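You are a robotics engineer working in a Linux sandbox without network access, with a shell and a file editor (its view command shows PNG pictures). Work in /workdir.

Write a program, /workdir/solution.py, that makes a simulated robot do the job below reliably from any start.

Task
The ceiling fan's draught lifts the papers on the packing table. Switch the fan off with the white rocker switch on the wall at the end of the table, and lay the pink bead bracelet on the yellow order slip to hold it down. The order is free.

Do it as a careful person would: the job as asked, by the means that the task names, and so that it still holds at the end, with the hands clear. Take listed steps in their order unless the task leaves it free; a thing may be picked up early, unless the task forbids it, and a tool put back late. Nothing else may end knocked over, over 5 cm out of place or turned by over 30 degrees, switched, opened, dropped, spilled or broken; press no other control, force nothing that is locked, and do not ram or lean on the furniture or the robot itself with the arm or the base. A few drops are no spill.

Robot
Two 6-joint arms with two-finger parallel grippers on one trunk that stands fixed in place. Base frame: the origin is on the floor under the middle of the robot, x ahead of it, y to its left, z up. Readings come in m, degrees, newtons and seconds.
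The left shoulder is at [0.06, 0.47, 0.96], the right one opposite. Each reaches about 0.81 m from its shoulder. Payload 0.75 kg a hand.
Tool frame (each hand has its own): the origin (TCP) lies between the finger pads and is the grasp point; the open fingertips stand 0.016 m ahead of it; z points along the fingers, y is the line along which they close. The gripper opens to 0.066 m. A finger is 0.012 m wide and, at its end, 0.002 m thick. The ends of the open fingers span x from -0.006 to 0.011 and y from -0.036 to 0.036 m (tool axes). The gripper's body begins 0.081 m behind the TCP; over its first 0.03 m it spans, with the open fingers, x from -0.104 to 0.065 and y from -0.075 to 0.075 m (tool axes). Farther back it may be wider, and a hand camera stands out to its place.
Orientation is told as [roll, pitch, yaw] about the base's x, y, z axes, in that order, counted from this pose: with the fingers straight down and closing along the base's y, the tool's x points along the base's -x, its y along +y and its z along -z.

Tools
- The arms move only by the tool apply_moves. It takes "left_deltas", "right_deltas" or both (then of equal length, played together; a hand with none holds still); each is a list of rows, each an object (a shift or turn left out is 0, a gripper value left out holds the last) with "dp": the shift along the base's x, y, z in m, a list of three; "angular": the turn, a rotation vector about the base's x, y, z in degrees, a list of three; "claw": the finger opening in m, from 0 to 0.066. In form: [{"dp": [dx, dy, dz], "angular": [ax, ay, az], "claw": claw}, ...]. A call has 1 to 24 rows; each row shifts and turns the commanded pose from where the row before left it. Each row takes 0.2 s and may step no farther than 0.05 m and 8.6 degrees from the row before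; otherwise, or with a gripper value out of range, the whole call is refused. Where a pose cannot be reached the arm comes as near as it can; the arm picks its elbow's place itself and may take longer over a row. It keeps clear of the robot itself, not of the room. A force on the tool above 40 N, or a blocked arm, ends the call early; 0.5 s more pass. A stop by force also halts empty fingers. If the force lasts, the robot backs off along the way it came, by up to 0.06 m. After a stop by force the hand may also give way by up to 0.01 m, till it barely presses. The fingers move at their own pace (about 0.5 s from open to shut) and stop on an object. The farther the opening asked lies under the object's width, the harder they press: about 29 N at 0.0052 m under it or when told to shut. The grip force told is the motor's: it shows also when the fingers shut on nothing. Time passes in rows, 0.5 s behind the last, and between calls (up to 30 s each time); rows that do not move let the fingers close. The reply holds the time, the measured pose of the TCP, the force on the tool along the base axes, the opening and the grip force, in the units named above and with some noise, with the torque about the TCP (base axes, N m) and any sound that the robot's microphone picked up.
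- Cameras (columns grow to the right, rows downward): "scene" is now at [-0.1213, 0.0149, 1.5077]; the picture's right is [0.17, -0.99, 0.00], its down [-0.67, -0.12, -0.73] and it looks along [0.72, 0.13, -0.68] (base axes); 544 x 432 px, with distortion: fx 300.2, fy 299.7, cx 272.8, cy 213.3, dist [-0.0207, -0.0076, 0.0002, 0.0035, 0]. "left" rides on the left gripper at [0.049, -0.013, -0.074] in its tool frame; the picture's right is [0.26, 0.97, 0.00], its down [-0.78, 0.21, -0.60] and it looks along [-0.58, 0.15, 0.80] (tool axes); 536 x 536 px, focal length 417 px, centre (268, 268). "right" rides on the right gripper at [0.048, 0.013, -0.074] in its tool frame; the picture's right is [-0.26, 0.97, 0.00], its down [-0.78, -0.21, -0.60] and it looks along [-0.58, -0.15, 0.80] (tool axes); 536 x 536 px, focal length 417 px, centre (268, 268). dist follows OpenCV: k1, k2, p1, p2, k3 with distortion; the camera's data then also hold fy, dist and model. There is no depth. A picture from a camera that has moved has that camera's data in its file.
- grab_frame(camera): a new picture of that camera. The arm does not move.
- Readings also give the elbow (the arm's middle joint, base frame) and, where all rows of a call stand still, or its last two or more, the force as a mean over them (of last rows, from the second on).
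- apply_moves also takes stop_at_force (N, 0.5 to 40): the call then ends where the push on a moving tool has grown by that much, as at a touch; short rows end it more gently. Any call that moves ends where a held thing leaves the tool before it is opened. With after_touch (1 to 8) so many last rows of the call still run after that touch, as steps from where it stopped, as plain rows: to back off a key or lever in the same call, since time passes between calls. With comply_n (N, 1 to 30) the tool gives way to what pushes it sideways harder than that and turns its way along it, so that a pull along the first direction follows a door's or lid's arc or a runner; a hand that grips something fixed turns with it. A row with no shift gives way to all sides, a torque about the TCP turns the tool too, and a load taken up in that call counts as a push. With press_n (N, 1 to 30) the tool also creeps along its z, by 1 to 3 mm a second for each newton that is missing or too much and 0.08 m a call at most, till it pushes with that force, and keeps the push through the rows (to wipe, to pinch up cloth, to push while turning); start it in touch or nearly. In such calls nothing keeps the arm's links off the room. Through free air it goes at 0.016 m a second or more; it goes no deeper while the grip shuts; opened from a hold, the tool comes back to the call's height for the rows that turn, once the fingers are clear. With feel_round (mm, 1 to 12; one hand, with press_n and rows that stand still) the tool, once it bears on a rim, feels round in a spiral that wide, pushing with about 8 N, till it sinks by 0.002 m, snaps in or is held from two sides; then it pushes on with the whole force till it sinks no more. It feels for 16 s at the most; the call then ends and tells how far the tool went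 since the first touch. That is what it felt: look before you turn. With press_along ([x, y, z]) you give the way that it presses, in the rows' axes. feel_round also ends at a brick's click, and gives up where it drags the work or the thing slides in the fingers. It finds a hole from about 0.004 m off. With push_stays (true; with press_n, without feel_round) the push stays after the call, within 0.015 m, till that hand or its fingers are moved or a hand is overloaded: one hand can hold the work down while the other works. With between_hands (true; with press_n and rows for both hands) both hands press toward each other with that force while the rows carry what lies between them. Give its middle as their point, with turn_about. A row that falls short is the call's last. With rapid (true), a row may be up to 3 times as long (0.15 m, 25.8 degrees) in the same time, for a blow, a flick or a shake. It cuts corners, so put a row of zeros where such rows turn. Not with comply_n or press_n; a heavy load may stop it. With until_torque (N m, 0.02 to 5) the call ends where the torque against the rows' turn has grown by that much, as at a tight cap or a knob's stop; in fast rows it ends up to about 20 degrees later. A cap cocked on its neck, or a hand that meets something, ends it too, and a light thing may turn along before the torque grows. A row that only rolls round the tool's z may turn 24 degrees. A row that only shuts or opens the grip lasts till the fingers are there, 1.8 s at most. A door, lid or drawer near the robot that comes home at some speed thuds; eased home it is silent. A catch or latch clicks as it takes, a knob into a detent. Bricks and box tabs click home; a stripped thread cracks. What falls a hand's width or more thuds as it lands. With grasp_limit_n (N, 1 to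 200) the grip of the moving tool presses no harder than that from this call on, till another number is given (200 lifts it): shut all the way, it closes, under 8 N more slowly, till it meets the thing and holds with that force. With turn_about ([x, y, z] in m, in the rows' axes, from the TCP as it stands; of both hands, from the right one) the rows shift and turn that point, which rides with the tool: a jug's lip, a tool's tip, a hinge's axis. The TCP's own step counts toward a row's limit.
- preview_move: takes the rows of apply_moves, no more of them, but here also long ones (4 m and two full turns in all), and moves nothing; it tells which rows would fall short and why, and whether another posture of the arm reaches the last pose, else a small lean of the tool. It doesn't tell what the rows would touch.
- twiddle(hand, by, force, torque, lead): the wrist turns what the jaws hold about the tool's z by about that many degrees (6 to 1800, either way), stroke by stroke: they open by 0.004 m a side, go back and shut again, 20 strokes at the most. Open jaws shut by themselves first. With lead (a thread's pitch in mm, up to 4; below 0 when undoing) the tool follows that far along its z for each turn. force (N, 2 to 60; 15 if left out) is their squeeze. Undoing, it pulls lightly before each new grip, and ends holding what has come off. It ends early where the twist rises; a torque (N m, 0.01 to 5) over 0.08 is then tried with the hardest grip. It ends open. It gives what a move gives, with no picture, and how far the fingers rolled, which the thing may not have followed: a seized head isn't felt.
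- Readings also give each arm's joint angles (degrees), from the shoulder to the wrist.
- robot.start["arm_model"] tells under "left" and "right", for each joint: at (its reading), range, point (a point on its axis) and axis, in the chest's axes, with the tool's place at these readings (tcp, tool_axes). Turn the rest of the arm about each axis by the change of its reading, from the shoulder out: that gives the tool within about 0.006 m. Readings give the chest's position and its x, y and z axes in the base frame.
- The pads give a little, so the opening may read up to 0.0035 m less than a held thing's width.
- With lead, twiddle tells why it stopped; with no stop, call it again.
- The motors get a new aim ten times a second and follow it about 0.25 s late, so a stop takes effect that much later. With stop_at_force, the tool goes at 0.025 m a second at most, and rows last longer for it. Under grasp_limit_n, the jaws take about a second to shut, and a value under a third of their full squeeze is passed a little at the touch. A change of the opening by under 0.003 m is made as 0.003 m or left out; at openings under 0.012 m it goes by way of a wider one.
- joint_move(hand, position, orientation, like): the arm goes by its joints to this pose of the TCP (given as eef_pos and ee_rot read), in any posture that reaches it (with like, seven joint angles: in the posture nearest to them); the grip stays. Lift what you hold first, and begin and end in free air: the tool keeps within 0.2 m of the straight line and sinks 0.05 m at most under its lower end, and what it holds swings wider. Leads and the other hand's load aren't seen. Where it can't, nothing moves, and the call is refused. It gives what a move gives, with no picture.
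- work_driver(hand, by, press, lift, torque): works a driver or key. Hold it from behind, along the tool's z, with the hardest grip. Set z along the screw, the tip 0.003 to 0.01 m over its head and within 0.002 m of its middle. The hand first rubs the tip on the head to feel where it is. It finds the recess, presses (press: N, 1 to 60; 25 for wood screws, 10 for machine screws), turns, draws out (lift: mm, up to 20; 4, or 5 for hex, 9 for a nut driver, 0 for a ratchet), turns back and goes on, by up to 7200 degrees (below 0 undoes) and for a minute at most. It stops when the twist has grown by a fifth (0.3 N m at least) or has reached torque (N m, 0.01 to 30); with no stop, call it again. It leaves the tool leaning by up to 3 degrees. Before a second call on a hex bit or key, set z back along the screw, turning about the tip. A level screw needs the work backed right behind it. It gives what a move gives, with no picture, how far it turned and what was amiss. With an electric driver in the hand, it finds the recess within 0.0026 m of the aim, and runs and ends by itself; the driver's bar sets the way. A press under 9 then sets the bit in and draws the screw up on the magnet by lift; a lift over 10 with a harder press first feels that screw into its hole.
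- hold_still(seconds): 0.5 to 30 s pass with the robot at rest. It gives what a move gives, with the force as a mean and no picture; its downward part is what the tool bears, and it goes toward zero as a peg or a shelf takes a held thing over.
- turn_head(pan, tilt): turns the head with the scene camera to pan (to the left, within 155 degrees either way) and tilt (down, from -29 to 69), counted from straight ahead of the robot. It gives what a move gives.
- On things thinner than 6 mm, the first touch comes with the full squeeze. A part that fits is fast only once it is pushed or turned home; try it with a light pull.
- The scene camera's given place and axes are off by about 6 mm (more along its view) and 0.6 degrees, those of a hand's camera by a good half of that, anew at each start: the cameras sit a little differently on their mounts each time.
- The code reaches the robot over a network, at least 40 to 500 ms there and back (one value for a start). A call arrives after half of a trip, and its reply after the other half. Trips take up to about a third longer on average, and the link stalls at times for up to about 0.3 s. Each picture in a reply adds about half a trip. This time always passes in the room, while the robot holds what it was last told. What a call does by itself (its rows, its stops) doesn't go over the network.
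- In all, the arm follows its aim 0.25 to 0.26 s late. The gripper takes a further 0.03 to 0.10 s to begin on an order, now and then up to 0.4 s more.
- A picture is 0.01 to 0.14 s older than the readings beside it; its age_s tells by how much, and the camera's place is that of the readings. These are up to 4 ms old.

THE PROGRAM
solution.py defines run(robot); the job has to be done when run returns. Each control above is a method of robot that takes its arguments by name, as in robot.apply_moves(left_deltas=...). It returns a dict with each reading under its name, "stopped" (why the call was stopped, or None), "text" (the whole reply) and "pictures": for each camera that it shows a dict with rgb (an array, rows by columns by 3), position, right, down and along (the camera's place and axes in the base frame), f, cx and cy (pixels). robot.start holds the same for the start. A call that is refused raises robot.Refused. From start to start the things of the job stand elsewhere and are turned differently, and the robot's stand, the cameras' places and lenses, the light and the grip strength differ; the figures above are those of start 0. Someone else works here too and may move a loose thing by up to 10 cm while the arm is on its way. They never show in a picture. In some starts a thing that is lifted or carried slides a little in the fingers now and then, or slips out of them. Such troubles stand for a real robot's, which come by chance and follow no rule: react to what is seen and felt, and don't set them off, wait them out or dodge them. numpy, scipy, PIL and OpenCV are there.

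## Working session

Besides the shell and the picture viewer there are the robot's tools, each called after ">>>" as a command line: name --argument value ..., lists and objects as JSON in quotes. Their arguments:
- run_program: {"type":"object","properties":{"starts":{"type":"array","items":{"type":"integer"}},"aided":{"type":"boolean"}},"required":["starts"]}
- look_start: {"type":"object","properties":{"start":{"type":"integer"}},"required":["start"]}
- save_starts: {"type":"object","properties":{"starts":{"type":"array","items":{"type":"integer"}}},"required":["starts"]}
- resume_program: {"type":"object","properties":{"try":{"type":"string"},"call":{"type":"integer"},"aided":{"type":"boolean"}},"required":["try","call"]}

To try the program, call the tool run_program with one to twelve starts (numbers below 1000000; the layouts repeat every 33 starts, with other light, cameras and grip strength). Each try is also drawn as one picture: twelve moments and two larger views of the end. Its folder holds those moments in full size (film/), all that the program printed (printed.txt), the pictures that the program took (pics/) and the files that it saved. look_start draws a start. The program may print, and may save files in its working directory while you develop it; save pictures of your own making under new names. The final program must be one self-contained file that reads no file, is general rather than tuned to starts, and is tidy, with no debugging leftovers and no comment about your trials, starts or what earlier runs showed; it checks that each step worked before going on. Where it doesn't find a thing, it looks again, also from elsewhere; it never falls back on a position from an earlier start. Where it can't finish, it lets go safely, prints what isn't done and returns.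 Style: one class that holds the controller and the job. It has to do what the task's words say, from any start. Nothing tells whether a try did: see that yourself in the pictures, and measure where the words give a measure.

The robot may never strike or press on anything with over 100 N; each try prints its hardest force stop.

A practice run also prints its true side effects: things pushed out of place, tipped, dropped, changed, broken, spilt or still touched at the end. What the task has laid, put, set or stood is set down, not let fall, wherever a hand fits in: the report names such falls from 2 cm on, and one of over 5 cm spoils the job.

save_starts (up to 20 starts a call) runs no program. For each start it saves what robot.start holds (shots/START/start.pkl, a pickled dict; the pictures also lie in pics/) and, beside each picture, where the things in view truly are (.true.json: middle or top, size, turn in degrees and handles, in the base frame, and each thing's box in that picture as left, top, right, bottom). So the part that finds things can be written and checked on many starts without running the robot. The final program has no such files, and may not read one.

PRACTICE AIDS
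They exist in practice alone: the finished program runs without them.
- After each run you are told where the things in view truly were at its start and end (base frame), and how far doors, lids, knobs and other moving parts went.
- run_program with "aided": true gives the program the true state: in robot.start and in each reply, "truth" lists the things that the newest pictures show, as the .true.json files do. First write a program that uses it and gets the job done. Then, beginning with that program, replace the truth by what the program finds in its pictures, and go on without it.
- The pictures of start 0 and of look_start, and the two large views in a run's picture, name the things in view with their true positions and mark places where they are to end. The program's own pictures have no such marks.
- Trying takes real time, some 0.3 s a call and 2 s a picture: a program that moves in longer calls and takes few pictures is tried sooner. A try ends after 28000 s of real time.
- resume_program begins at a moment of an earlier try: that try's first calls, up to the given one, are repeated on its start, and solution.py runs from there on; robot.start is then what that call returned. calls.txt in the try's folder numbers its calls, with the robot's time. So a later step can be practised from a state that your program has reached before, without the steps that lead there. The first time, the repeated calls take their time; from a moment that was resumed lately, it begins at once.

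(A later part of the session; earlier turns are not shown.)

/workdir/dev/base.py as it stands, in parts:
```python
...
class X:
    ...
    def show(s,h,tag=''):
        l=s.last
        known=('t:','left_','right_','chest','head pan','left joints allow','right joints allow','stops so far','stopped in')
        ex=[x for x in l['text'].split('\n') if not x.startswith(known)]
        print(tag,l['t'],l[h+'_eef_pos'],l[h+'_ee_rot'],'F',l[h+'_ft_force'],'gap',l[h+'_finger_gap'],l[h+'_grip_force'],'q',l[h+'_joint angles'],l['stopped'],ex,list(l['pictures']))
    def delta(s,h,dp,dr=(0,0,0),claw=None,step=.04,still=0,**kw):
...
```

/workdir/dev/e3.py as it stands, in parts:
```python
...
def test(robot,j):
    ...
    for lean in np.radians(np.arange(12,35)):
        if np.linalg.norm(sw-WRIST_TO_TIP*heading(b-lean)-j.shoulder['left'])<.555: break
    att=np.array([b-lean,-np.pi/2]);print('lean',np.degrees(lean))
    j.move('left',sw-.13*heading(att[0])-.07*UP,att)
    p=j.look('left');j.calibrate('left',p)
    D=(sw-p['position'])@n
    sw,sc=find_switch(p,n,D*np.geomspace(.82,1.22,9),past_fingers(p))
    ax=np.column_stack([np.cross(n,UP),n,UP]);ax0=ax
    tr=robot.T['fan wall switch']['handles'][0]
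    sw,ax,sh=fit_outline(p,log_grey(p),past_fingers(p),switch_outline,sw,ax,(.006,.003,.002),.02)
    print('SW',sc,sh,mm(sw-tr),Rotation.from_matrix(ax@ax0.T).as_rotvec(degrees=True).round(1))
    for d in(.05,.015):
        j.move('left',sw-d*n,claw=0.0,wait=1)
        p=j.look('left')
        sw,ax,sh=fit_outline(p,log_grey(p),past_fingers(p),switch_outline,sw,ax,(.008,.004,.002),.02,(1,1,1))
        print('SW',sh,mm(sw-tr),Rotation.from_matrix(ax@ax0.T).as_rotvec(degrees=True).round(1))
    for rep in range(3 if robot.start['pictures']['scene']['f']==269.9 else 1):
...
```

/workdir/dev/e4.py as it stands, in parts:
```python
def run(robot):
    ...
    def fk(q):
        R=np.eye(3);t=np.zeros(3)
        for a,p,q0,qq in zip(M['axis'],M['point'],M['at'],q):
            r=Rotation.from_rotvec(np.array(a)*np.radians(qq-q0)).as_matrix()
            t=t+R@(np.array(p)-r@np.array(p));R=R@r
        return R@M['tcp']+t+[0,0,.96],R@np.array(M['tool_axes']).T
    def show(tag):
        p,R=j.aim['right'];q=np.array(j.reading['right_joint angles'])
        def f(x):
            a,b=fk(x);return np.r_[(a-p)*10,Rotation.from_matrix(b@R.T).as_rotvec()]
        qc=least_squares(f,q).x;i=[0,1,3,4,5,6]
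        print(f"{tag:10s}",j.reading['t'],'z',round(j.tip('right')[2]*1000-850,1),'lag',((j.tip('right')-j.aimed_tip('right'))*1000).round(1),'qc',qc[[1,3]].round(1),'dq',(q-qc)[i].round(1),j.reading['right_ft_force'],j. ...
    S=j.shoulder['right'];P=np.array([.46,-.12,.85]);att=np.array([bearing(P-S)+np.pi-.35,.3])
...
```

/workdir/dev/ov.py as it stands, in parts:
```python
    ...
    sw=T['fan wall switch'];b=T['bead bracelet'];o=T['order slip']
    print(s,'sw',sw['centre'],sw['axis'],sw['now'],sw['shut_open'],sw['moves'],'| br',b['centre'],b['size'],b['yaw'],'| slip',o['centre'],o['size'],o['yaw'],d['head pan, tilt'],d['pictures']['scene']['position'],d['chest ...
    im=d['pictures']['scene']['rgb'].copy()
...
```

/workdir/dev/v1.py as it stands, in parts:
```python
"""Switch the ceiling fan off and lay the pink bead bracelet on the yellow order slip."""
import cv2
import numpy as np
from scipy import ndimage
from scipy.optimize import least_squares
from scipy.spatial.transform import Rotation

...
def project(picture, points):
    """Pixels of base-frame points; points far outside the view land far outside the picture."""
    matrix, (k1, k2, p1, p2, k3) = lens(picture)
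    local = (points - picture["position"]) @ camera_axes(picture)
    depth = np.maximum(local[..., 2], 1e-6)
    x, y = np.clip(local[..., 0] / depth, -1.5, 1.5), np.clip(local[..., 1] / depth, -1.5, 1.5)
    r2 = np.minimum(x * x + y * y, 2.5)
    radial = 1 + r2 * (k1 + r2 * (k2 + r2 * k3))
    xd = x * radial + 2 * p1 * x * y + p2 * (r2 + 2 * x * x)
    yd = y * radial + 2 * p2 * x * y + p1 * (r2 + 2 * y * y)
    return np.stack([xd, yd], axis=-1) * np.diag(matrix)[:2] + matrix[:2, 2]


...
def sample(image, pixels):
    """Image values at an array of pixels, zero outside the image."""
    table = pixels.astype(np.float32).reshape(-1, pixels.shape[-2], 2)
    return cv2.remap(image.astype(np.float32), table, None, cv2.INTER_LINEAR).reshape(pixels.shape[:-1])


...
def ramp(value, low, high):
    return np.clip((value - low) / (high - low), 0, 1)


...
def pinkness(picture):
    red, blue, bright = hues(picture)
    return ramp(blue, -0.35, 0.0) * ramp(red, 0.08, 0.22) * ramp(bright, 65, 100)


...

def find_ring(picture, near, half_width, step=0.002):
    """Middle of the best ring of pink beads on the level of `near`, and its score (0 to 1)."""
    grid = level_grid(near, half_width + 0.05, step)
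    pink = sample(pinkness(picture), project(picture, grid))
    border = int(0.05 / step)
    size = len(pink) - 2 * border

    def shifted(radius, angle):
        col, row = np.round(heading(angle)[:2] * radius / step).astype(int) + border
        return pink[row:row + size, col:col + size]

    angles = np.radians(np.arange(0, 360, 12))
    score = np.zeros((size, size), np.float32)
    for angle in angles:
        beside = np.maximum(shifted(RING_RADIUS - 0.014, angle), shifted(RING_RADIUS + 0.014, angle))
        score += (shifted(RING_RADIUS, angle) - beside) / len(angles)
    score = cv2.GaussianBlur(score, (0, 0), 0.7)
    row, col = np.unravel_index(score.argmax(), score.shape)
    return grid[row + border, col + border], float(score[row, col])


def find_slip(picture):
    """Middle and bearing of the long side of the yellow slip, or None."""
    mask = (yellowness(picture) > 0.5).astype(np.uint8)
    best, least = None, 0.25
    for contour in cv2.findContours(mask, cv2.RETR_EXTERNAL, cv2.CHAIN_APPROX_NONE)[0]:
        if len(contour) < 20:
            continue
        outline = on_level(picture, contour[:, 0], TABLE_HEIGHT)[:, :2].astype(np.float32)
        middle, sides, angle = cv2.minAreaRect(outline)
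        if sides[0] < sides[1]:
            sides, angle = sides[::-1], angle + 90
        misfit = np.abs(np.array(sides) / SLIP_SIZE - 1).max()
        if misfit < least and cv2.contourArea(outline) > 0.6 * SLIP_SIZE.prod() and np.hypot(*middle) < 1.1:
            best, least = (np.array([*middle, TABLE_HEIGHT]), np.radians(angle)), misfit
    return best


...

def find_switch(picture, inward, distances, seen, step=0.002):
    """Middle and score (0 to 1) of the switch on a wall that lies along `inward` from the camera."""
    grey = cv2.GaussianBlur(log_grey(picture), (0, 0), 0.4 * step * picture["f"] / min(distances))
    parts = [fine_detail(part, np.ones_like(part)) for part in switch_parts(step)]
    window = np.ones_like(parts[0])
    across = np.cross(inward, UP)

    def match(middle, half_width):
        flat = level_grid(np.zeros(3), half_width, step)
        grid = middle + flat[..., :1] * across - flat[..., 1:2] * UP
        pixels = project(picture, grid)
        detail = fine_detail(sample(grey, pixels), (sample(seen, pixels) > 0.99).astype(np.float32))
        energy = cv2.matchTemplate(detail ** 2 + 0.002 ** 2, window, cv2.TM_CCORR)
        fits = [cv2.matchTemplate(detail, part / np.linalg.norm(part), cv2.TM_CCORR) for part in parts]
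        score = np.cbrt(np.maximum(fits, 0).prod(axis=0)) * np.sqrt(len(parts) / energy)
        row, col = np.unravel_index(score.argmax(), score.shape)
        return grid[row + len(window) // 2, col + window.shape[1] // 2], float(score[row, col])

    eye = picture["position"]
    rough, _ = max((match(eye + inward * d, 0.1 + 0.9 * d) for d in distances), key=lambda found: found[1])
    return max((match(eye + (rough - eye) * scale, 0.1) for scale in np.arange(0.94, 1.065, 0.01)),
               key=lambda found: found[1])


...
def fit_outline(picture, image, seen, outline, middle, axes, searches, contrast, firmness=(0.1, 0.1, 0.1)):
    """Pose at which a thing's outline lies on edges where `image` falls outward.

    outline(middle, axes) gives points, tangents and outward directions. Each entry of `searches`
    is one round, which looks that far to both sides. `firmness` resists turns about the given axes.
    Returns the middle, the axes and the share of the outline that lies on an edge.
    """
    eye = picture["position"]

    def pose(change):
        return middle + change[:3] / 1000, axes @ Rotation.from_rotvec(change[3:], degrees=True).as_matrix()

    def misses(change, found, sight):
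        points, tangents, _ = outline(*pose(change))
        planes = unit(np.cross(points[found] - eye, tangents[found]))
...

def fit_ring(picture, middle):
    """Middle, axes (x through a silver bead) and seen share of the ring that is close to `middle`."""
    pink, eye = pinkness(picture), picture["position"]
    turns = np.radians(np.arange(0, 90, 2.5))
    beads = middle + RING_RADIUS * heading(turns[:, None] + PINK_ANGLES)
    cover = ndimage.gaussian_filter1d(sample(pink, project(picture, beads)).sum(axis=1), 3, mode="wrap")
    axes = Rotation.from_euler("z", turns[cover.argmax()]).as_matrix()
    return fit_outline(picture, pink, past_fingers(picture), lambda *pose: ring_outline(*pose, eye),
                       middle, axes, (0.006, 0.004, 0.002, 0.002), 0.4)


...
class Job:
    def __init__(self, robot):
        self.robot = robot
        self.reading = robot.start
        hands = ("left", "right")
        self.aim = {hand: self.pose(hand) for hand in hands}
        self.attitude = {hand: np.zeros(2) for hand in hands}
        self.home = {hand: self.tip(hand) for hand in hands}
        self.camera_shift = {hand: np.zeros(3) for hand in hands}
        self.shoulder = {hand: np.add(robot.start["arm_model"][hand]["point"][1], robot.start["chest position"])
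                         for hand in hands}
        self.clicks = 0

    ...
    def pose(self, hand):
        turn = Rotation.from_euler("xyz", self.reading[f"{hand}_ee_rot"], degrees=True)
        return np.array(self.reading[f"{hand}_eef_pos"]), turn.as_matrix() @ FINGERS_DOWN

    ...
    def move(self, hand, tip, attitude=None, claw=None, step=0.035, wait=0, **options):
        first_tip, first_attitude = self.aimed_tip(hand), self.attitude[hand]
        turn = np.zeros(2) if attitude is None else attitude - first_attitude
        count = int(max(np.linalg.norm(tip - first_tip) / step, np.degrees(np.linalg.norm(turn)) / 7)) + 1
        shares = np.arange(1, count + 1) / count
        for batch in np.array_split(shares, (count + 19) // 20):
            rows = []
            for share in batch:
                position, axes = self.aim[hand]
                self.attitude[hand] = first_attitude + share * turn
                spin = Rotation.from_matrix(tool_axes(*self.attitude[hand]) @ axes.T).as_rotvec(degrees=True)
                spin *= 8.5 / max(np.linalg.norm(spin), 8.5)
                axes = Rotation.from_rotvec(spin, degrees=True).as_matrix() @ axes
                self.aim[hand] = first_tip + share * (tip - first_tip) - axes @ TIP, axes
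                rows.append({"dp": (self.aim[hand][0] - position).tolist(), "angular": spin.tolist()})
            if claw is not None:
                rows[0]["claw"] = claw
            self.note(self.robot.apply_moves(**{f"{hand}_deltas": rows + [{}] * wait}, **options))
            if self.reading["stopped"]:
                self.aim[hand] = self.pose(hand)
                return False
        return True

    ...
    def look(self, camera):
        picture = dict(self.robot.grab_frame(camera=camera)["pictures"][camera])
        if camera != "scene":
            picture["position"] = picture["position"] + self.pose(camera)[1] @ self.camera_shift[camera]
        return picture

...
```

```bash
cd /workdir && head -37 $(ls -d runs/* | tail -1)/printed.txt
```

```text
arrive     7.1 z 96.8 lag [-5.2 -3.5 -3.2] qc [23.6 76.9] dq [ 0.   0.2 -0.2  0.4  2.  -0.4] [-14.4, -13.0, -2.6] 
DOWN       10.4 z 1.9 lag [-1.4  0.7  1.9] qc [29.9 86.6] dq [ 0.   0.3 -1.1  0.7  1.9 -1.1] [2.4, 3.5, 7.7] 
up40 slow  11.9 z 14.0 lag [ -7.2  -6.  -26. ] qc [26.8 83.6] dq [ 0.   2.5  0.3  0.4  1.1 -0.4] [-0.9, -0.6, -9.2] 
hold3      15.6 z 14.0 lag [ -7.3  -6.1 -26. ] qc [26.8 83.6] dq [ 0.   2.5  0.3  0.4  1.2 -0.4] [-0.9, -0.3, -9.8] 
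still      18.5 z 14.1 lag [ -7.3  -6.1 -25.9] qc [26.8 83.6] dq [ 0.   2.5  0.3  0.4  1.2 -0.4] [-0.2, -0.5, -9.9] 
up5        19.4 z 19.1 lag [ -6.5  -5.1 -25.9] qc [26.5 83.2] dq [ 0.   2.6 -0.1  0.4  1.3 -0.4] [-0.4, -1.6, -9.4] 
up5        20.3 z 24.5 lag [ -6.4  -5.4 -25.5] qc [26.1 82.7] dq [ 0.   2.7  0.   0.4  1.3 -0.4] [-0.7, -0.1, -10.0] 
up5        21.2 z 29.3 lag [ -5.5  -4.1 -25.7] qc [25.8 82.2] dq [ 0.   2.9 -0.4  0.4  1.5 -0.4] [-0.4, 0.2, -10.3] 
up5        22.1 z 33.9 lag [ -5.5  -4.2 -26.1] qc [25.5 81.7] dq [ 0.   2.9 -0.3  0.5  1.4 -0.6] [-2.1, -0.9, -8.9] 
up5        23.1 z 39.5 lag [ -5.6  -4.2 -25.5] qc [25.2 81.2] dq [ 0.   2.8 -0.4  0.4  1.5 -0.5] [-1.6, -0.5, -9.6] 
side       24.4 z 62.4 lag [-5.2 -0.9 -2.6] qc [28.9 75.2] dq [ 0.3  0.2 -0.3  0.2  1.6 -0.3] [-16.7, -11.4, -3.2] 
side       25.7 z 63.3 lag [-4.1  0.2 -1.7] qc [34.  66.3] dq [ 0.2  0.6 -1.1  0.1  2.2 -0.2] [-21.5, -12.0, -4.1] 
side       27.0 z 60.2 lag [-5.3 -0.7 -4.8] qc [41.4 53.3] dq [ 0.2  0.4 -0.3 -0.   1.5 -0.1] [-25.9, -12.1, -4.8] 
DOWN       31.3 z 3.6 lag [-1.5 -0.2  3.6] qc [29.9 86.6] dq [-0.1 -0.  -1.   0.7  1.9 -1.1] [1.5, 3.1, 6.3] 
up40 fast  32.2 z 14.3 lag [ -5.6  -5.4 -25.7] qc [26.8 83.6] dq [-0.1  2.8 -0.1  0.4  1.2 -0.4] [-0.4, -0.5, -9.4] 
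still      33.5 z 14.7 lag [ -5.5  -5.6 -25.3] qc [26.8 83.6] dq [-0.1  2.7 -0.2  0.4  1.4 -0.4] [-1.6, -0.9, -10.2] 
side       34.6 z 28.5 lag [ -4.9  -3.  -11.5] qc [28.4 81. ] dq [ 0.   1.1 -0.1  0.4  1.3 -0.4] [-9.9, -9.4, -4.6] 
side       35.7 z 37.3 lag [-4.6 -2.  -2.7] qc [30.3 77.7] dq [ 0.1  0.2 -0.1  0.3  1.5 -0.3] [-16.8, -12.7, -1.9] 
side       36.8 z 36.2 lag [-3.5 -2.2 -3.8] qc [32.6 73.8] dq [-0.   0.4 -0.3  0.2  1.4 -0.2] [-19.0, -10.9, -2.2] 
side       38.0 z 35.8 lag [-4.1 -0.8 -4.2] qc [35.2 69.1] dq [ 0.1  0.5 -0.4  0.1  1.5 -0.1] [-20.4, -11.7, -2.1] 
side       39.2 z 35.5 lag [-4.9 -0.7 -4.5] qc [38.4 63.5] dq [ 0.2  0.5 -0.3 -0.   1.6  0. ] [-22.8, -11.2, -3.1] 
side       40.3 z 35.5 lag [-5.1 -1.3 -4.5] qc [42.2 56.6] dq [ 0.1  0.3 -0.  -0.1  1.4 -0. ] [-24.7, -11.3, -2.6] 
DOWN       44.6 z 3.1 lag [-0.5  0.5  3.1] qc [29.9 86.6] dq [-0.1  0.3 -1.4  0.7  2.1 -1.1] [2.0, 2.9, 6.4] 
up40 vslow 48.1 z 15.1 lag [ -5.5  -5.6 -24.9] qc [26.8 83.6] dq [-0.1  2.7 -0.3  0.4  1.5 -0.3] [-1.0, 0.5, -11.1] 
DOWN       51.9 z 2.9 lag [-0.9 -1.1  2.9] qc [29.9 86.6] dq [-0.2  0.1 -1.   0.7  1.8 -1. ] [2.3, 2.8, 6.9] 
up10       52.8 z 1.1 lag [-2.9 -3.3 -8.9] qc [29.1 86. ] dq [-0.2  1.  -0.4  0.5  1.2 -0.7] [-6.4, -7.1, -1.9] 
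up10       53.7 z 2.1 lag [ -4.9  -5.7 -17.9] qc [28.3 85.3] dq [-0.2  1.8 -0.1  0.4  1.3 -0.5] [-5.8, -5.2, -6.1] 
up10       54.6 z 5.2 lag [ -5.6  -6.7 -24.8] qc [27.5 84.5] dq [-0.2  2.6 -0.1  0.4  1.2 -0.4] [-1.0, -0.6, -9.8] 
up10       55.5 z 14.7 lag [ -5.4  -6.6 -25.3] qc [26.8 83.6] dq [-0.2  2.7 -0.   0.4  1.2 -0.3] [-0.4, -0.8, -9.8] 
up10       56.4 z 25.1 lag [ -4.5  -5.3 -24.9] qc [26.1 82.7] dq [-0.2  2.8 -0.4  0.3  1.4 -0.2] [0.0, -1.7, -10.3] 
up10       57.3 z 35.2 lag [ -4.4  -5.1 -24.8] qc [25.5 81.7] dq [-0.2  2.8 -0.4  0.4  1.5 -0.5] [-1.3, -1.6, -9.7] 
up10       58.2 z 45.1 lag [ -3.7  -4.2 -24.9] qc [25.  80.6] dq [-0.2  2.9 -0.6  0.4  1.5 -0.4] [-0.9, -1.1, -9.6] 
dn10       59.1 z 45.9 lag [ -1.1  -1.5 -14.1] qc [25.5 81.7] dq [-0.2  2.4 -1.7  0.6  2.2 -0.7] [13.6, 12.3, 0.8] 
dn10       60.1 z 39.5 lag [ -1.8  -2.2 -10.5] qc [26.1 82.7] dq [-0.2  1.8 -1.3  0.6  2.1 -0.7] [11.3, 9.6, 2.1] 
dn10       61.0 z 34.9 lag [-1.7 -1.3 -5.1] qc [26.8 83.6] dq [-0.2  1.1 -1.2  0.6  2.  -0.8] [8.6, 6.7, 4.0] 
dn10       61.9 z 31.4 lag [-0.8 -0.9  1.4] qc [27.5 84.5] dq [-0.2  0.4 -1.3  0.6  2.  -0.8] [4.6, 3.6, 6.7] 
dn10       62.8 z 23.5 lag [-0.3 -0.3  3.5] qc [28.3 85.3] dq [-0.2  0.2 -1.3  0.6  2.1 -0.9] [2.9, 1.6, 6.5] 
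```

```bash
cd /workdir && cat > dev/t5.py <<'E'
import sys,os,pickle,json,time; sys.path.insert(0,'dev')
from v1 import *
L=pickle.load(open('runs/006_start1/log.pkl','rb'))
def pk2(p):
    r,g,b=cv2.split(cv2.GaussianBlur(p['rgb'].astype(np.float32),(0,0),.6))
    return ramp((b-g)/np.maximum(r-g,10),-.3,.05)*ramp((r-g)/(r+1),.08,.18)*ramp(r,65,100)
g=lambda a:cv2.cvtColor((a*255).astype(np.uint8),cv2.COLOR_GRAY2RGB)
row=[]
for i in(7,13):
    p=L[i][1];row+=[cv2.resize(g(pinkness(p)),(360,360)),cv2.resize(g(pk2(p)),(360,360))]
fan=[cv2.resize(L[i][1]['rgb'][150:270,190:310],(360,360),interpolation=cv2.INTER_CUBIC) for i in(0,4,5,6)]
cv2.imwrite('dev/m.png',np.vstack([np.hstack(row),np.hstack(fan)])[:,:,::-1])
E
python3 dev/t5.py
```

```text
(no output)
```

View /workdir/dev/m.png

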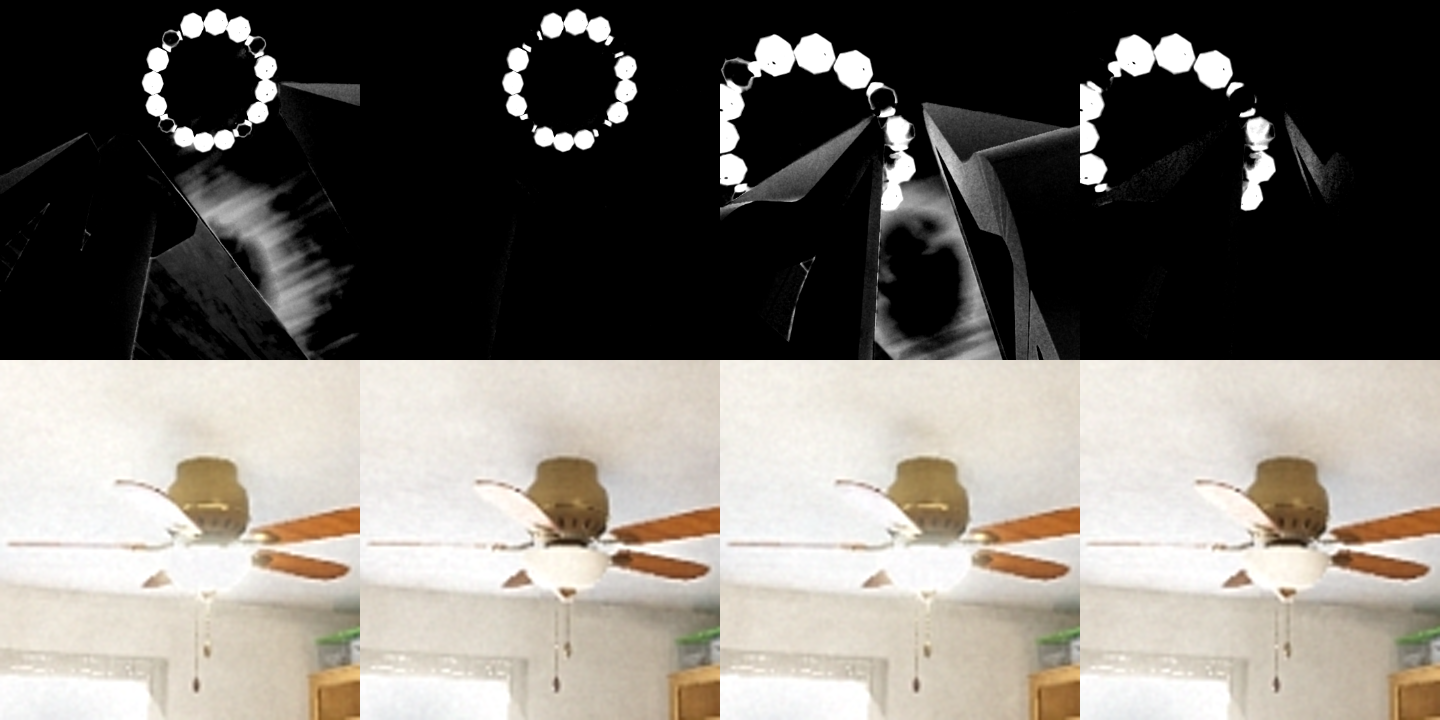

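```bash
cd /workdir && python3 - <<'E'
import numpy as np
M=np.array([[0.0476, -0.256, -0.7757, -0.5768], [0.0128, 0.9667, -0.2055, -0.1526], [-0.0729, -0.0002, -0.5966, 0.8025]])
c,A=M[:,0],M[:,1:]
ray=lambda px:A@np.r_[(np.array(px)-268)/417,1]
n1=np.cross(ray((126.3,214.5)),ray((55.3,252)))*[1,-1,1];n2=np.cross(ray((410,144)),ray((480.7,152)))
d=np.cross(n1,n2);print(d/-d[2])
E
cat > dev/main.py <<'E'
"""Switch the ceiling fan off and lay the pink bead bracelet on the yellow order slip.

The head's camera finds the things. The hands' cameras, calibrated on their own fingertips, guide
the last centimetres. The left hand presses the rocker and the right hand carries the bracelet.
Lengths are in metres and angles in radians, in the base frame unless a name says otherwise.
"""
import cv2
import numpy as np
from scipy import ndimage
from scipy.optimize import least_squares
from scipy.spatial.transform import Rotation

UP = np.array([0.0, 0.0, 1.0])

# The things.
TABLE_HEIGHT = 0.75
RING_RADIUS = 0.031  # to the middles of the beads
BEAD_RADIUS = 0.006
BEAD_ANGLES = np.radians(22.5 * np.arange(16))
PINK_ANGLES = BEAD_ANGLES[np.arange(16) % 4 > 0]  # every fourth bead is silver
SLIP_SIZE = np.array([0.12, 0.08])
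PLATE_SIZE = np.array([0.07, 0.114])
ROCKER_SIZE = np.array([0.032, 0.064])
ROCKER_RISE = 0.004
SCREW_SPACING = 0.092

# The hand, in tool axes.
FINGERS_DOWN = np.diag([-1.0, 1.0, -1.0])
TIP = np.array([0.0025, 0.0, 0.017])  # midway between the ends of the fingers
TIP_WIDTH = 0.01
TIP_CORNERS = np.array([[0.0072, -0.0334, 0.017], [0.0072, 0.0334, 0.017]])  # fingers wide open
FINGER_HULL = np.array([[0.0072, 0.0, 0.017], [-0.0028, 0.0, 0.017], [0.0072, 0.002, 0.017],
                        [0.018, 0.0, -0.045], [-0.014, 0.0, -0.045], [0.018, 0.03, -0.045]])
WRIST_TO_TIP = 0.217
OPEN, ASTRIDE, SHUT = 0.066, 0.034, 0.0

# The arm. Friction leaves a joint this far from its command after turning down and after turning up.
JOINT_LAG = np.radians([[0.2, 2.6, 0.0, -0.1, 0.2, 0.4, 0.3], [-0.2, 0.1, 0.0, -1.1, -0.2, -0.4, -0.3]])
TABLE_REACH = 0.575  # from shoulder to wrist
PRESS_REACH = 0.555


# ---------------------------------------------------------------- geometry

def unit(v):
    return v / np.linalg.norm(v, axis=-1, keepdims=True)


def limited(v, length):
    return v * length / max(np.linalg.norm(v), length)


def heading(angle):
    """Level unit vectors at these angles from the base's x."""
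    return np.stack([np.cos(angle), np.sin(angle), np.zeros_like(angle)], axis=-1)


def bearing(v):
    return np.arctan2(v[..., 1], v[..., 0])


def wrapped(angle):
    return (angle + np.pi) % (2 * np.pi) - np.pi


def turned(rotation_vector):
    return Rotation.from_rotvec(rotation_vector).as_matrix()


def turn_between(axes, new_axes):
    return Rotation.from_matrix(new_axes @ axes.T).as_rotvec()


def tool_axes(attitude):
    """Axes of a tool with this yaw and pitch; its fingers always close along a level line."""
    yaw, pitch = attitude
    return Rotation.from_euler("yz", [pitch, yaw]).as_matrix() @ FINGERS_DOWN


def arm_chain(start, hand):
    """The arm's model in the base frame."""
    model, chest = start["arm_model"][hand], np.array(start["chest axes"])
    return {"at": np.radians(model["at"]), "axis": model["axis"] @ chest,
            "point": model["point"] @ chest + start["chest position"],
            "tcp": model["tcp"] @ chest + start["chest position"], "tool": (model["tool_axes"] @ chest).T}


def arm_pose(chain, joints):
    """Place and axes of the TCP at these joint angles, and the Jacobian."""
    turn, shift, axes, points = np.eye(3), np.zeros(3), [], []
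    steps = turned(chain["axis"] * (joints - chain["at"])[:, None])
    for axis, point, step in zip(chain["axis"], chain["point"], steps):
        axes.append(turn @ axis)
        points.append(turn @ point + shift)
        turn, shift = turn @ step, shift + turn @ (point - step @ point)
    position = turn @ chain["tcp"] + shift
    return position, turn @ chain["tool"], np.hstack([np.cross(axes, position - points), axes]).T


def arm_joints(chain, position, axes, joints):
    """The joint angles close to `joints` that give this pose of the TCP."""
    for _ in range(6):
        at, at_axes, jacobian = arm_pose(chain, joints)
        miss = np.concatenate([position - at, turn_between(at_axes, axes)])
        joints = joints + limited(jacobian.T @ np.linalg.solve(jacobian @ jacobian.T + 1e-4 * np.eye(6), miss), 0.5)
    return joints


# ---------------------------------------------------------------- cameras

def camera_axes(picture):
    return np.column_stack([picture["right"], picture["down"], picture["along"]])


def lens(picture):
    f, fy, dist = picture["f"], picture.get("fy") or picture["f"], picture.get("dist")
    matrix = np.array([[f, 0, picture["cx"]], [0, fy, picture["cy"]], [0, 0, 1.0]])
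    return matrix, np.zeros(5) if dist is None else np.asarray(dist, float)


def project(picture, points):
    """Pixels of points; those out of view land outside the picture."""
    matrix, (k1, k2, p1, p2, k3) = lens(picture)
    local = (points - picture["position"]) @ camera_axes(picture)
    depth = np.maximum(local[..., 2], 1e-6)
    x, y = np.clip(local[..., 0] / depth, -20, 20), np.clip(local[..., 1] / depth, -20, 20)
    r2 = np.minimum(x * x + y * y, 2.5)
    radial = 1 + r2 * (k1 + r2 * (k2 + r2 * k3))
    bent_x = x * radial + 2 * p1 * x * y + p2 * (r2 + 2 * x * x)
    bent_y = y * radial + 2 * p2 * x * y + p1 * (r2 + 2 * y * y)
    return np.stack([bent_x, bent_y], axis=-1) * np.diag(matrix)[:2] + matrix[:2, 2]


def rays(picture, pixels):
    flat = cv2.undistortPoints(np.ascontiguousarray(pixels, float).reshape(-1, 1, 2), *lens(picture))[:, 0]
    return unit(np.column_stack([flat, np.ones(len(flat))]) @ camera_axes(picture).T)


def sample(image, pixels):
    """Image values at an array of pixels, zero outside the image."""
    table = pixels.astype(np.float32).reshape(-1, pixels.shape[-2], 2)
    return cv2.remap(image.astype(np.float32), table, None, cv2.INTER_LINEAR).reshape(pixels.shape[:-1])


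def level_grid(middle, half_width, step):
    offsets = np.arange(-half_width, half_width + step / 2, step)
    x, y = np.meshgrid(offsets, offsets)
    return middle + np.stack([x, y, np.zeros_like(x)], axis=-1)


def peak(score):
    return np.unravel_index(score.argmax(), score.shape)


def tip_corners(picture, expected):
    """Pixels of the leading corners of the open black fingertips, each close to an expected pixel."""
    red = cv2.GaussianBlur(picture["rgb"][..., 0], (0, 0), 1)
    corners = []
    for col, row in expected.astype(int):
        window = red[row - 60:row + 60, col - 60:col + 60]
        dark = cv2.threshold(window, 0, 1, cv2.THRESH_BINARY_INV + cv2.THRESH_OTSU)[1]
        labels, _ = ndimage.label(cv2.morphologyEx(dark, cv2.MORPH_OPEN, np.ones((2, 2))))
        finger = np.argwhere(labels == np.bincount(labels.ravel(), dark.ravel()).argmax())[:, ::-1]
        lead = finger @ [0.75 * np.sign(picture["cx"] - col), -1]
        corners.append(finger[lead.argmax()] + [col - 60, row - 60])
    return np.array(corners)


def past_fingers(picture, position, axes, gap):
    """1 where a hand's camera sees the room, 0 on and beside its fingers."""
    black = cv2.GaussianBlur(picture["rgb"], (0, 0), 2).max(axis=2) < 70
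    hidden = cv2.morphologyEx(black.astype(np.uint8), cv2.MORPH_OPEN, np.ones((15, 15)))
    for side in (-1, 1):
        finger = (FINGER_HULL + [0, gap / 2, 0]) * [1, side, 1]
        pixels = project(picture, position + finger @ axes.T).astype(np.int32)
        cv2.fillConvexPoly(hidden, cv2.convexHull(pixels), 1)
    return 1 - cv2.dilate(hidden, np.ones((13, 13))).astype(np.float32)


def fit_outline(picture, image, outline, middle, axes, searches, contrast, firmness=0.1):
    """Pose at which a thing's outline lies on edges where `image` falls outward.

    outline(middle, axes) gives points, tangents and outward directions. Each of `searches` is one
    round that looks so far to both sides. `firmness` resists turning away from the given axes.
    Returns the middle, the axes and the share of the outline that lies on an edge.
    """
    eye = picture["position"]

    def pose(change):  # millimetres and degrees
        return middle + change[:3] / 1000, axes @ turned(np.radians(change[3:]))

    def misses(change, found, sight):
        points, tangents, _ = outline(*pose(change))
        planes = unit(np.cross(points[found] - eye, tangents[found]))
        return np.concatenate([(planes * sight).sum(axis=1) * picture["f"], change[:3] * 0.02, change[3:] * firmness])

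    change, share = np.zeros(6), 0.0
    for search in searches:
        points, _, outward = outline(*pose(change))
        half_pixel = np.linalg.norm(points - eye, axis=1).mean() / picture["f"] / 2
        offsets = np.arange(-search, search, half_pixel)
        pixels = project(picture, points[:, None] + offsets[:, None] * outward[:, None])
        fall = -ndimage.gaussian_filter1d(sample(image, pixels), 2.5, order=1, mode="nearest")
        fall *= ndimage.minimum_filter1d(sample(picture["seen"], pixels), 15) > 0.99
        found = np.flatnonzero(fall.max(axis=1) > contrast / 10)
        if len(found) < 12:
            return middle, axes, 0.0
        sight = rays(picture, pixels[found, fall.argmax(axis=1)[found]])
        fit = least_squares(misses, change, loss="soft_l1", args=(found, sight), max_nfev=25)
        change, share = fit.x, np.sum(np.abs(fit.fun[:len(found)]) < 2.5) / len(points)
    return *pose(change), share


# ---------------------------------------------------------------- colours

def ramp(value, zero_at, one_at):
    return np.clip((value - zero_at) / (one_at - zero_at), 0, 1)


def channels(picture):
    return cv2.split(cv2.GaussianBlur(picture["rgb"].astype(np.float32), (0, 0), 0.6) + 1)


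def warm_hue(picture):
    """Hue from red (0) to yellow (1), which shade and glare leave alone, and saturation."""
    red, green, blue = channels(picture)
    return (green - blue) / np.maximum(red - blue, 10), 1 - blue / red


def pinkness(picture):
    red, green, blue = channels(picture)
    toward_purple = (blue - green) / np.maximum(red - green, 10)
    return ramp(toward_purple, -0.25, 0.1) * ramp(1 - green / red, 0.08, 0.18) * ramp(red, 65, 100)


def yellowness(picture):
    hue, saturation = warm_hue(picture)
    return ramp(hue, 0.56, 0.68) * ramp(hue, 1.4, 1.2) * ramp(saturation, 0.3, 0.45)


def woodiness(picture):
    hue, saturation = warm_hue(picture)
    return ramp(hue, 0.05, 0.15) * ramp(hue, 0.55, 0.45) * ramp(saturation, 0.15, 0.3)


def log_grey(picture):
    return np.log(picture["rgb"].astype(np.float32).mean(axis=2) + 8)


# ---------------------------------------------------------------- the things on the table

def find_ring(picture, near, half_width, step=0.002):
    """Middle and score (0 to 1) of the best ring of pink beads on the level of `near`."""
    border = round(0.05 / step)
    grid = level_grid(near, half_width + border * step, step)
    pink = sample(pinkness(picture) * picture["seen"], project(picture, grid))
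    size = len(pink) - 2 * border

    def shifted(radius, angle):
        col, row = np.round(heading(angle)[:2] * radius / step).astype(int) + border
        return pink[row:row + size, col:col + size]

    angles = np.radians(np.arange(0, 360, 12))
    score = np.zeros((size, size), np.float32)
    for angle in angles:
        beside = np.maximum(shifted(RING_RADIUS - 0.014, angle), shifted(RING_RADIUS + 0.014, angle))
        score += (shifted(RING_RADIUS, angle) - beside) / len(angles)
    row, col = peak(cv2.GaussianBlur(score, (0, 0), 0.7))
    return grid[row + border, col + border], score[row, col]


def fit_ring(picture, middle):
    """Middle, axes (x through a silver bead) and seen share of the ring that is close to `middle`."""
    round_bead = np.radians([side + turn for side in (0, 180) for turn in range(-54, 55, 18)])[:, None, None]

    def outline(centre, axes):
        spokes = heading(PINK_ANGLES) @ axes.T
        beads = centre + RING_RADIUS * spokes
        sight = unit(beads - picture["position"])
        across = unit(np.cross(sight, np.cross(axes[:, 2], spokes)))
        outward = np.cos(round_bead) * across + np.sin(round_bead) * np.cross(sight, across)
        return [part.reshape(-1, 3) for part in (beads + BEAD_RADIUS * outward, np.cross(sight, outward), outward)]

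    pink = pinkness(picture)
    turns = np.radians(np.arange(0, 90, 2.5))
    cover = sample(pink, project(picture, middle + RING_RADIUS * heading(turns[:, None] + PINK_ANGLES)))
    turn = turns[ndimage.gaussian_filter1d(cover.sum(axis=1), 3, mode="wrap").argmax()]
    return fit_outline(picture, pink, outline, middle, turned(turn * UP), (0.006, 0.004, 0.002, 0.002), 0.4)


def find_slip(picture, near, half_width, step):
    """Middle, bearing of the long side and seen share of the slip on the level of `near`.

    The slip covers all the yellow and none of the wood. Where it is partly hidden and that leaves
    a choice, the place closest to `near` is taken.
    """
    grid = level_grid(near, half_width, step)
    pixels = project(picture, grid)
    yellow = sample(yellowness(picture) * picture["seen"], pixels)
    wood = sample(woodiness(picture) * picture["seen"], pixels)
    window = level_grid(np.zeros(3), round(0.09 / step) * step, step)
    farness = 0.05 * np.linalg.norm(grid - near, axis=-1)

    def match(angle):
        outside = (np.abs(window @ turned(angle * UP))[..., :2] - SLIP_SIZE / 2).max(axis=-1)
        sheet = ramp(outside, step / 2, -step / 2)
        margin = (outside > step) & (outside < 0.012)
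        share = cv2.filter2D(yellow, -1, sheet - margin) - cv2.filter2D(wood, -1, sheet)
        score = share / sheet.sum() - farness
        return score.max(), angle, grid[peak(score)]

    def best(angles):
        return max(map(match, angles), key=lambda found: found[0])

    _, angle, _ = best(np.radians(np.arange(0, 180, 10)))
    share, angle, middle = best(angle + np.radians(np.arange(-6, 7, 2)))
    return middle, angle, share


def find_clutter(picture, ring, slip, slip_angle, step=0.004):
    """Points around the ring and the slip where the picture shows something else than the table top."""
    grid = level_grid((ring + slip) / 2, np.linalg.norm(ring - slip) / 2 + 0.2, step)
    pixels = project(picture, grid)
    wood, red = sample(woodiness(picture), pixels) > 0.5, sample(channels(picture)[0], pixels)
    from_ring = np.linalg.norm((grid - ring)[..., :2], axis=-1)
    bare = wood & (red > 0.6 * np.median(red[from_ring < 0.08]))
    on_ring = np.abs(from_ring - RING_RADIUS) < 2 * BEAD_RADIUS
    on_slip = (np.abs((grid - slip) @ turned(slip_angle * UP))[..., :2] < SLIP_SIZE / 2 + 0.006).all(axis=-1)
    return grid[ndimage.binary_opening(~(bare | on_ring | on_slip), np.ones((2, 2)))]


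def clearance(points, clutter):
    """Level distance from each point to the nearest clutter."""
    apart = points[:, None, :2] - clutter[None, :, :2]
    return np.sqrt((apart ** 2).sum(axis=-1).min(axis=1, initial=1.0))


def plan_route(ring, slip, clutter):
    """Two corners, relative to the ring, of a short way to the slip that stays over bare table."""
    line = (slip - ring) * [1, 1, 0]
    left = heading(bearing(line) + np.pi / 2)

    def cost(corners):
        stops = ring + np.array([np.zeros(3), *corners, line])
        crowding = [ramp(clearance(np.linspace(a, b, 8), clutter), 0.06, 0.0).mean() for a, b in zip(stops, stops[1:])]
        return np.linalg.norm(np.diff(stops, axis=0), axis=1) @ (1 + 12 * np.array(crowding))

    return min(([first * line + offset * left, second * line + offset * left]
                for offset in np.linspace(-0.14, 0.14, 15)
                for first, second in ((0.3, 0.7), (0.05, 0.6), (0.45, 0.9), (0.05, 0.9))), key=cost)


# ---------------------------------------------------------------- the switch and the fan

def room_bearing(picture):
    """Bearing, up to a quarter turn, that most level edges of the room share."""
    grey = cv2.cvtColor(picture["rgb"], cv2.COLOR_RGB2GRAY)
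    lines = cv2.createLineSegmentDetector().detect(grey)[0][:, 0]
    normals = np.cross(rays(picture, lines[:, :2]), rays(picture, lines[:, 2:]))
    length, normals = np.linalg.norm(normals, axis=1), unit(normals)
    on_robot = sample(cv2.erode(grey, np.ones((7, 7))), (lines[:, :2] + lines[:, 2:]) / 2) < 70
    use = (length > 0.04) & (np.abs(normals[:, 2]) > 0.06) & ~on_robot
    angles = np.radians(np.arange(0, 180, 0.5))
    votes = np.exp(-(heading(angles) @ normals[use].T / 0.015) ** 2) @ length[use]
    return angles[votes.reshape(2, -1).sum(axis=0).argmax()]


def wall_axes(angle):
    """Axes across, into and up a wall that is faced along this bearing."""
    return turned((angle - np.pi / 2) * UP)


def fine_detail(image, seen):
    def smooth(sigma):
        return cv2.GaussianBlur(image * seen, (0, 0), sigma) / (cv2.GaussianBlur(seen, (0, 0), sigma) + 1e-6)

    return (smooth(0.7) - smooth(3.0)) * seen


def switch_marks(step, with_screws):
    """Front views of the thin shadows round plate and rocker and of each screw, dark from afar."""
    x, y = np.meshgrid(*(step * np.arange(-n, n + 1) for n in ((PLATE_SIZE / 2 + 0.018) / step).astype(int)))
    outsides = [np.maximum(np.abs(x) - width / 2, np.abs(y) - height / 2) for width, height in (PLATE_SIZE, ROCKER_SIZE)]
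    marks = [sum(ramp(out, -step / 2, step / 2) * np.exp(-np.maximum(out, 0) / 0.004) for out in outsides)]
    if with_screws:
        marks += [ramp(np.hypot(x, y - side * SCREW_SPACING / 2), 0.0045, 0.002) for side in (-1, 1)]
    marks = [fine_detail(-mark.astype(np.float32), np.ones(mark.shape, np.float32)) for mark in marks]
    return [mark / np.linalg.norm(mark) for mark in marks]


def find_switch(picture, wall, distances, with_screws, step=0.002):
    """Middle and score (0 to 1) of the switch on a wall at one of these distances from the camera."""
    grey = cv2.GaussianBlur(log_grey(picture), (0, 0), 0.4 * step * picture["f"] / min(distances))
    marks = switch_marks(step, with_screws)
    window, eye = np.ones_like(marks[0]), picture["position"]

    def match(middle, half_width):
        flat = level_grid(np.zeros(3), half_width, step)
        grid = middle + flat[..., :1] * wall[:, 0] + flat[..., 1:2] * UP
        pixels = project(picture, grid)
        detail = fine_detail(sample(grey, pixels), (sample(picture["seen"], pixels) > 0.99).astype(np.float32))
        energy = cv2.matchTemplate(detail ** 2 + 0.002 ** 2, window, cv2.TM_CCORR)
        fits = np.maximum([cv2.matchTemplate(detail, mark, cv2.TM_CCORR) for mark in marks], 0)
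        score = fits.prod(axis=0) ** (1 / len(marks)) * np.sqrt(len(marks) / energy)
        row, col = peak(score)
        return grid[row + window.shape[0] // 2, col + window.shape[1] // 2], score[row, col]

    rough, _ = max((match(eye + d * wall[:, 1], 0.1 + 0.9 * d) for d in distances), key=lambda found: found[1])
    return max((match(eye + (rough - eye) * scale, 0.1) for scale in np.arange(0.94, 1.065, 0.01)),
               key=lambda found: found[1])


def fit_switch(picture, middle, axes, firmness):
    """Middle of the rocker's face, axes and seen share of the switch that is close to this pose."""
    edges = []
    for (width, height), depth in ((ROCKER_SIZE, 0), (PLATE_SIZE, ROCKER_RISE)):
        across, up = np.array([width / 2, 0, 0]), UP * height / 2
        for side, along in ((across, up), (-across, up), (up, across), (-up, across)):
            edges += [(side + share * along + [0, depth, 0], unit(along), unit(side))
                      for share in np.linspace(-0.85, 0.85, 14)]
    points, tangents, outward = np.swapaxes(edges, 0, 1)

    def outline(centre, turn):
        return centre + points @ turn.T, tangents @ turn.T, outward @ turn.T

    return fit_outline(picture, log_grey(picture), outline, middle, axes, (0.008, 0.004, 0.002), 0.02, firmness)


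def find_fan(picture):
    """Rows and columns of the widest wooden thing that hangs free under the ceiling, or None."""
    hue, saturation = warm_hue(picture)
    labels, _ = ndimage.label(ndimage.binary_dilation((saturation > 0.42) & (hue > 0.1), iterations=4))
    height, width = labels.shape
    best, widest = None, 0.15 * picture["f"]
    for rows, cols in ndimage.find_objects(labels):
        overhead = rays(picture, [[(cols.start + cols.stop) / 2, rows.stop]])[0, 2] > 0.12
        free = rows.start > 0 and cols.start > 0 and rows.stop < height and cols.stop < width
        if overhead and free and cols.stop - cols.start > widest:
            best, widest = (rows, cols), cols.stop - cols.start
    return best


def dimming(before, after, box):
    """How much darker (log) the most dimmed spot in the box has got than the picture as a whole."""
    change = cv2.GaussianBlur(log_grey(before) - log_grey(after), (0, 0), 2)
    return (change[box] - np.median(change)).max()


# ---------------------------------------------------------------- the robot at its job

class Job:
    """The controller of both arms and the two steps of the job."""

    def __init__(self, robot):
        self.robot = robot
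        self.reading = robot.start
        self.clicks = 0
        hands = ("left", "right")
        self.chain = {hand: arm_chain(robot.start, hand) for hand in hands}
        self.shoulder = {hand: self.chain[hand]["point"][1] for hand in hands}
        self.home = {hand: self.tip(hand) for hand in hands}
        self.goal = dict(self.home)  # where the fingertips are meant to be
        self.attitude = {hand: np.zeros(2) for hand in hands}  # yaw and pitch that they are meant to have
        self.joints = {hand: self.chain[hand]["at"] for hand in hands}  # joint angles for goal and attitude
        self.command = {hand: self.pose(hand) for hand in hands}  # the pose that the motors were told
        self.lag = {hand: JOINT_LAG.copy() for hand in hands}
        self.rising = {hand: np.ones(7, int) for hand in hands}  # which way each joint last turned
        self.camera_shift = {hand: np.zeros(3) for hand in hands}
        self.camera_line = {}  # from the hand's camera through its fingertips, in tool axes
        for hand in hands:
            eye = robot.start["pictures"][hand]["position"]
            self.camera_line[hand] = unit(self.tip(hand) - eye) @ self.pose(hand)[1]

    # ------------------------------------------------------------ readings

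    def note(self, reply):
        self.reading = reply
        self.clicks += sum(line.count("click") for line in reply["text"].splitlines() if line.startswith("heard"))

    def pose(self, hand):
        turn = Rotation.from_euler("xyz", self.reading[f"{hand}_ee_rot"], degrees=True)
        return np.array(self.reading[f"{hand}_eef_pos"]), turn.as_matrix() @ FINGERS_DOWN

    def tip(self, hand):
        position, axes = self.pose(hand)
        return position + axes @ TIP

    def gap(self, hand):
        return self.reading[f"{hand}_finger_gap"]

    def holds_bead(self, hand):
        return 0.007 < self.gap(hand) < 0.024 and self.reading[f"{hand}_grip_force"] > 3

    # ------------------------------------------------------------ moving

    def row_toward(self, hand, position, axes):
        """The longest allowed row from the commanded pose toward this one."""
        at, at_axes = self.command[hand]
        shift, turn = limited(position - at, 0.049), limited(turn_between(at_axes, axes), np.radians(8.4))
        self.command[hand] = at + shift, turned(turn) @ at_axes
        return {"dp": shift.tolist(), "angular": np.degrees(turn).tolist()}

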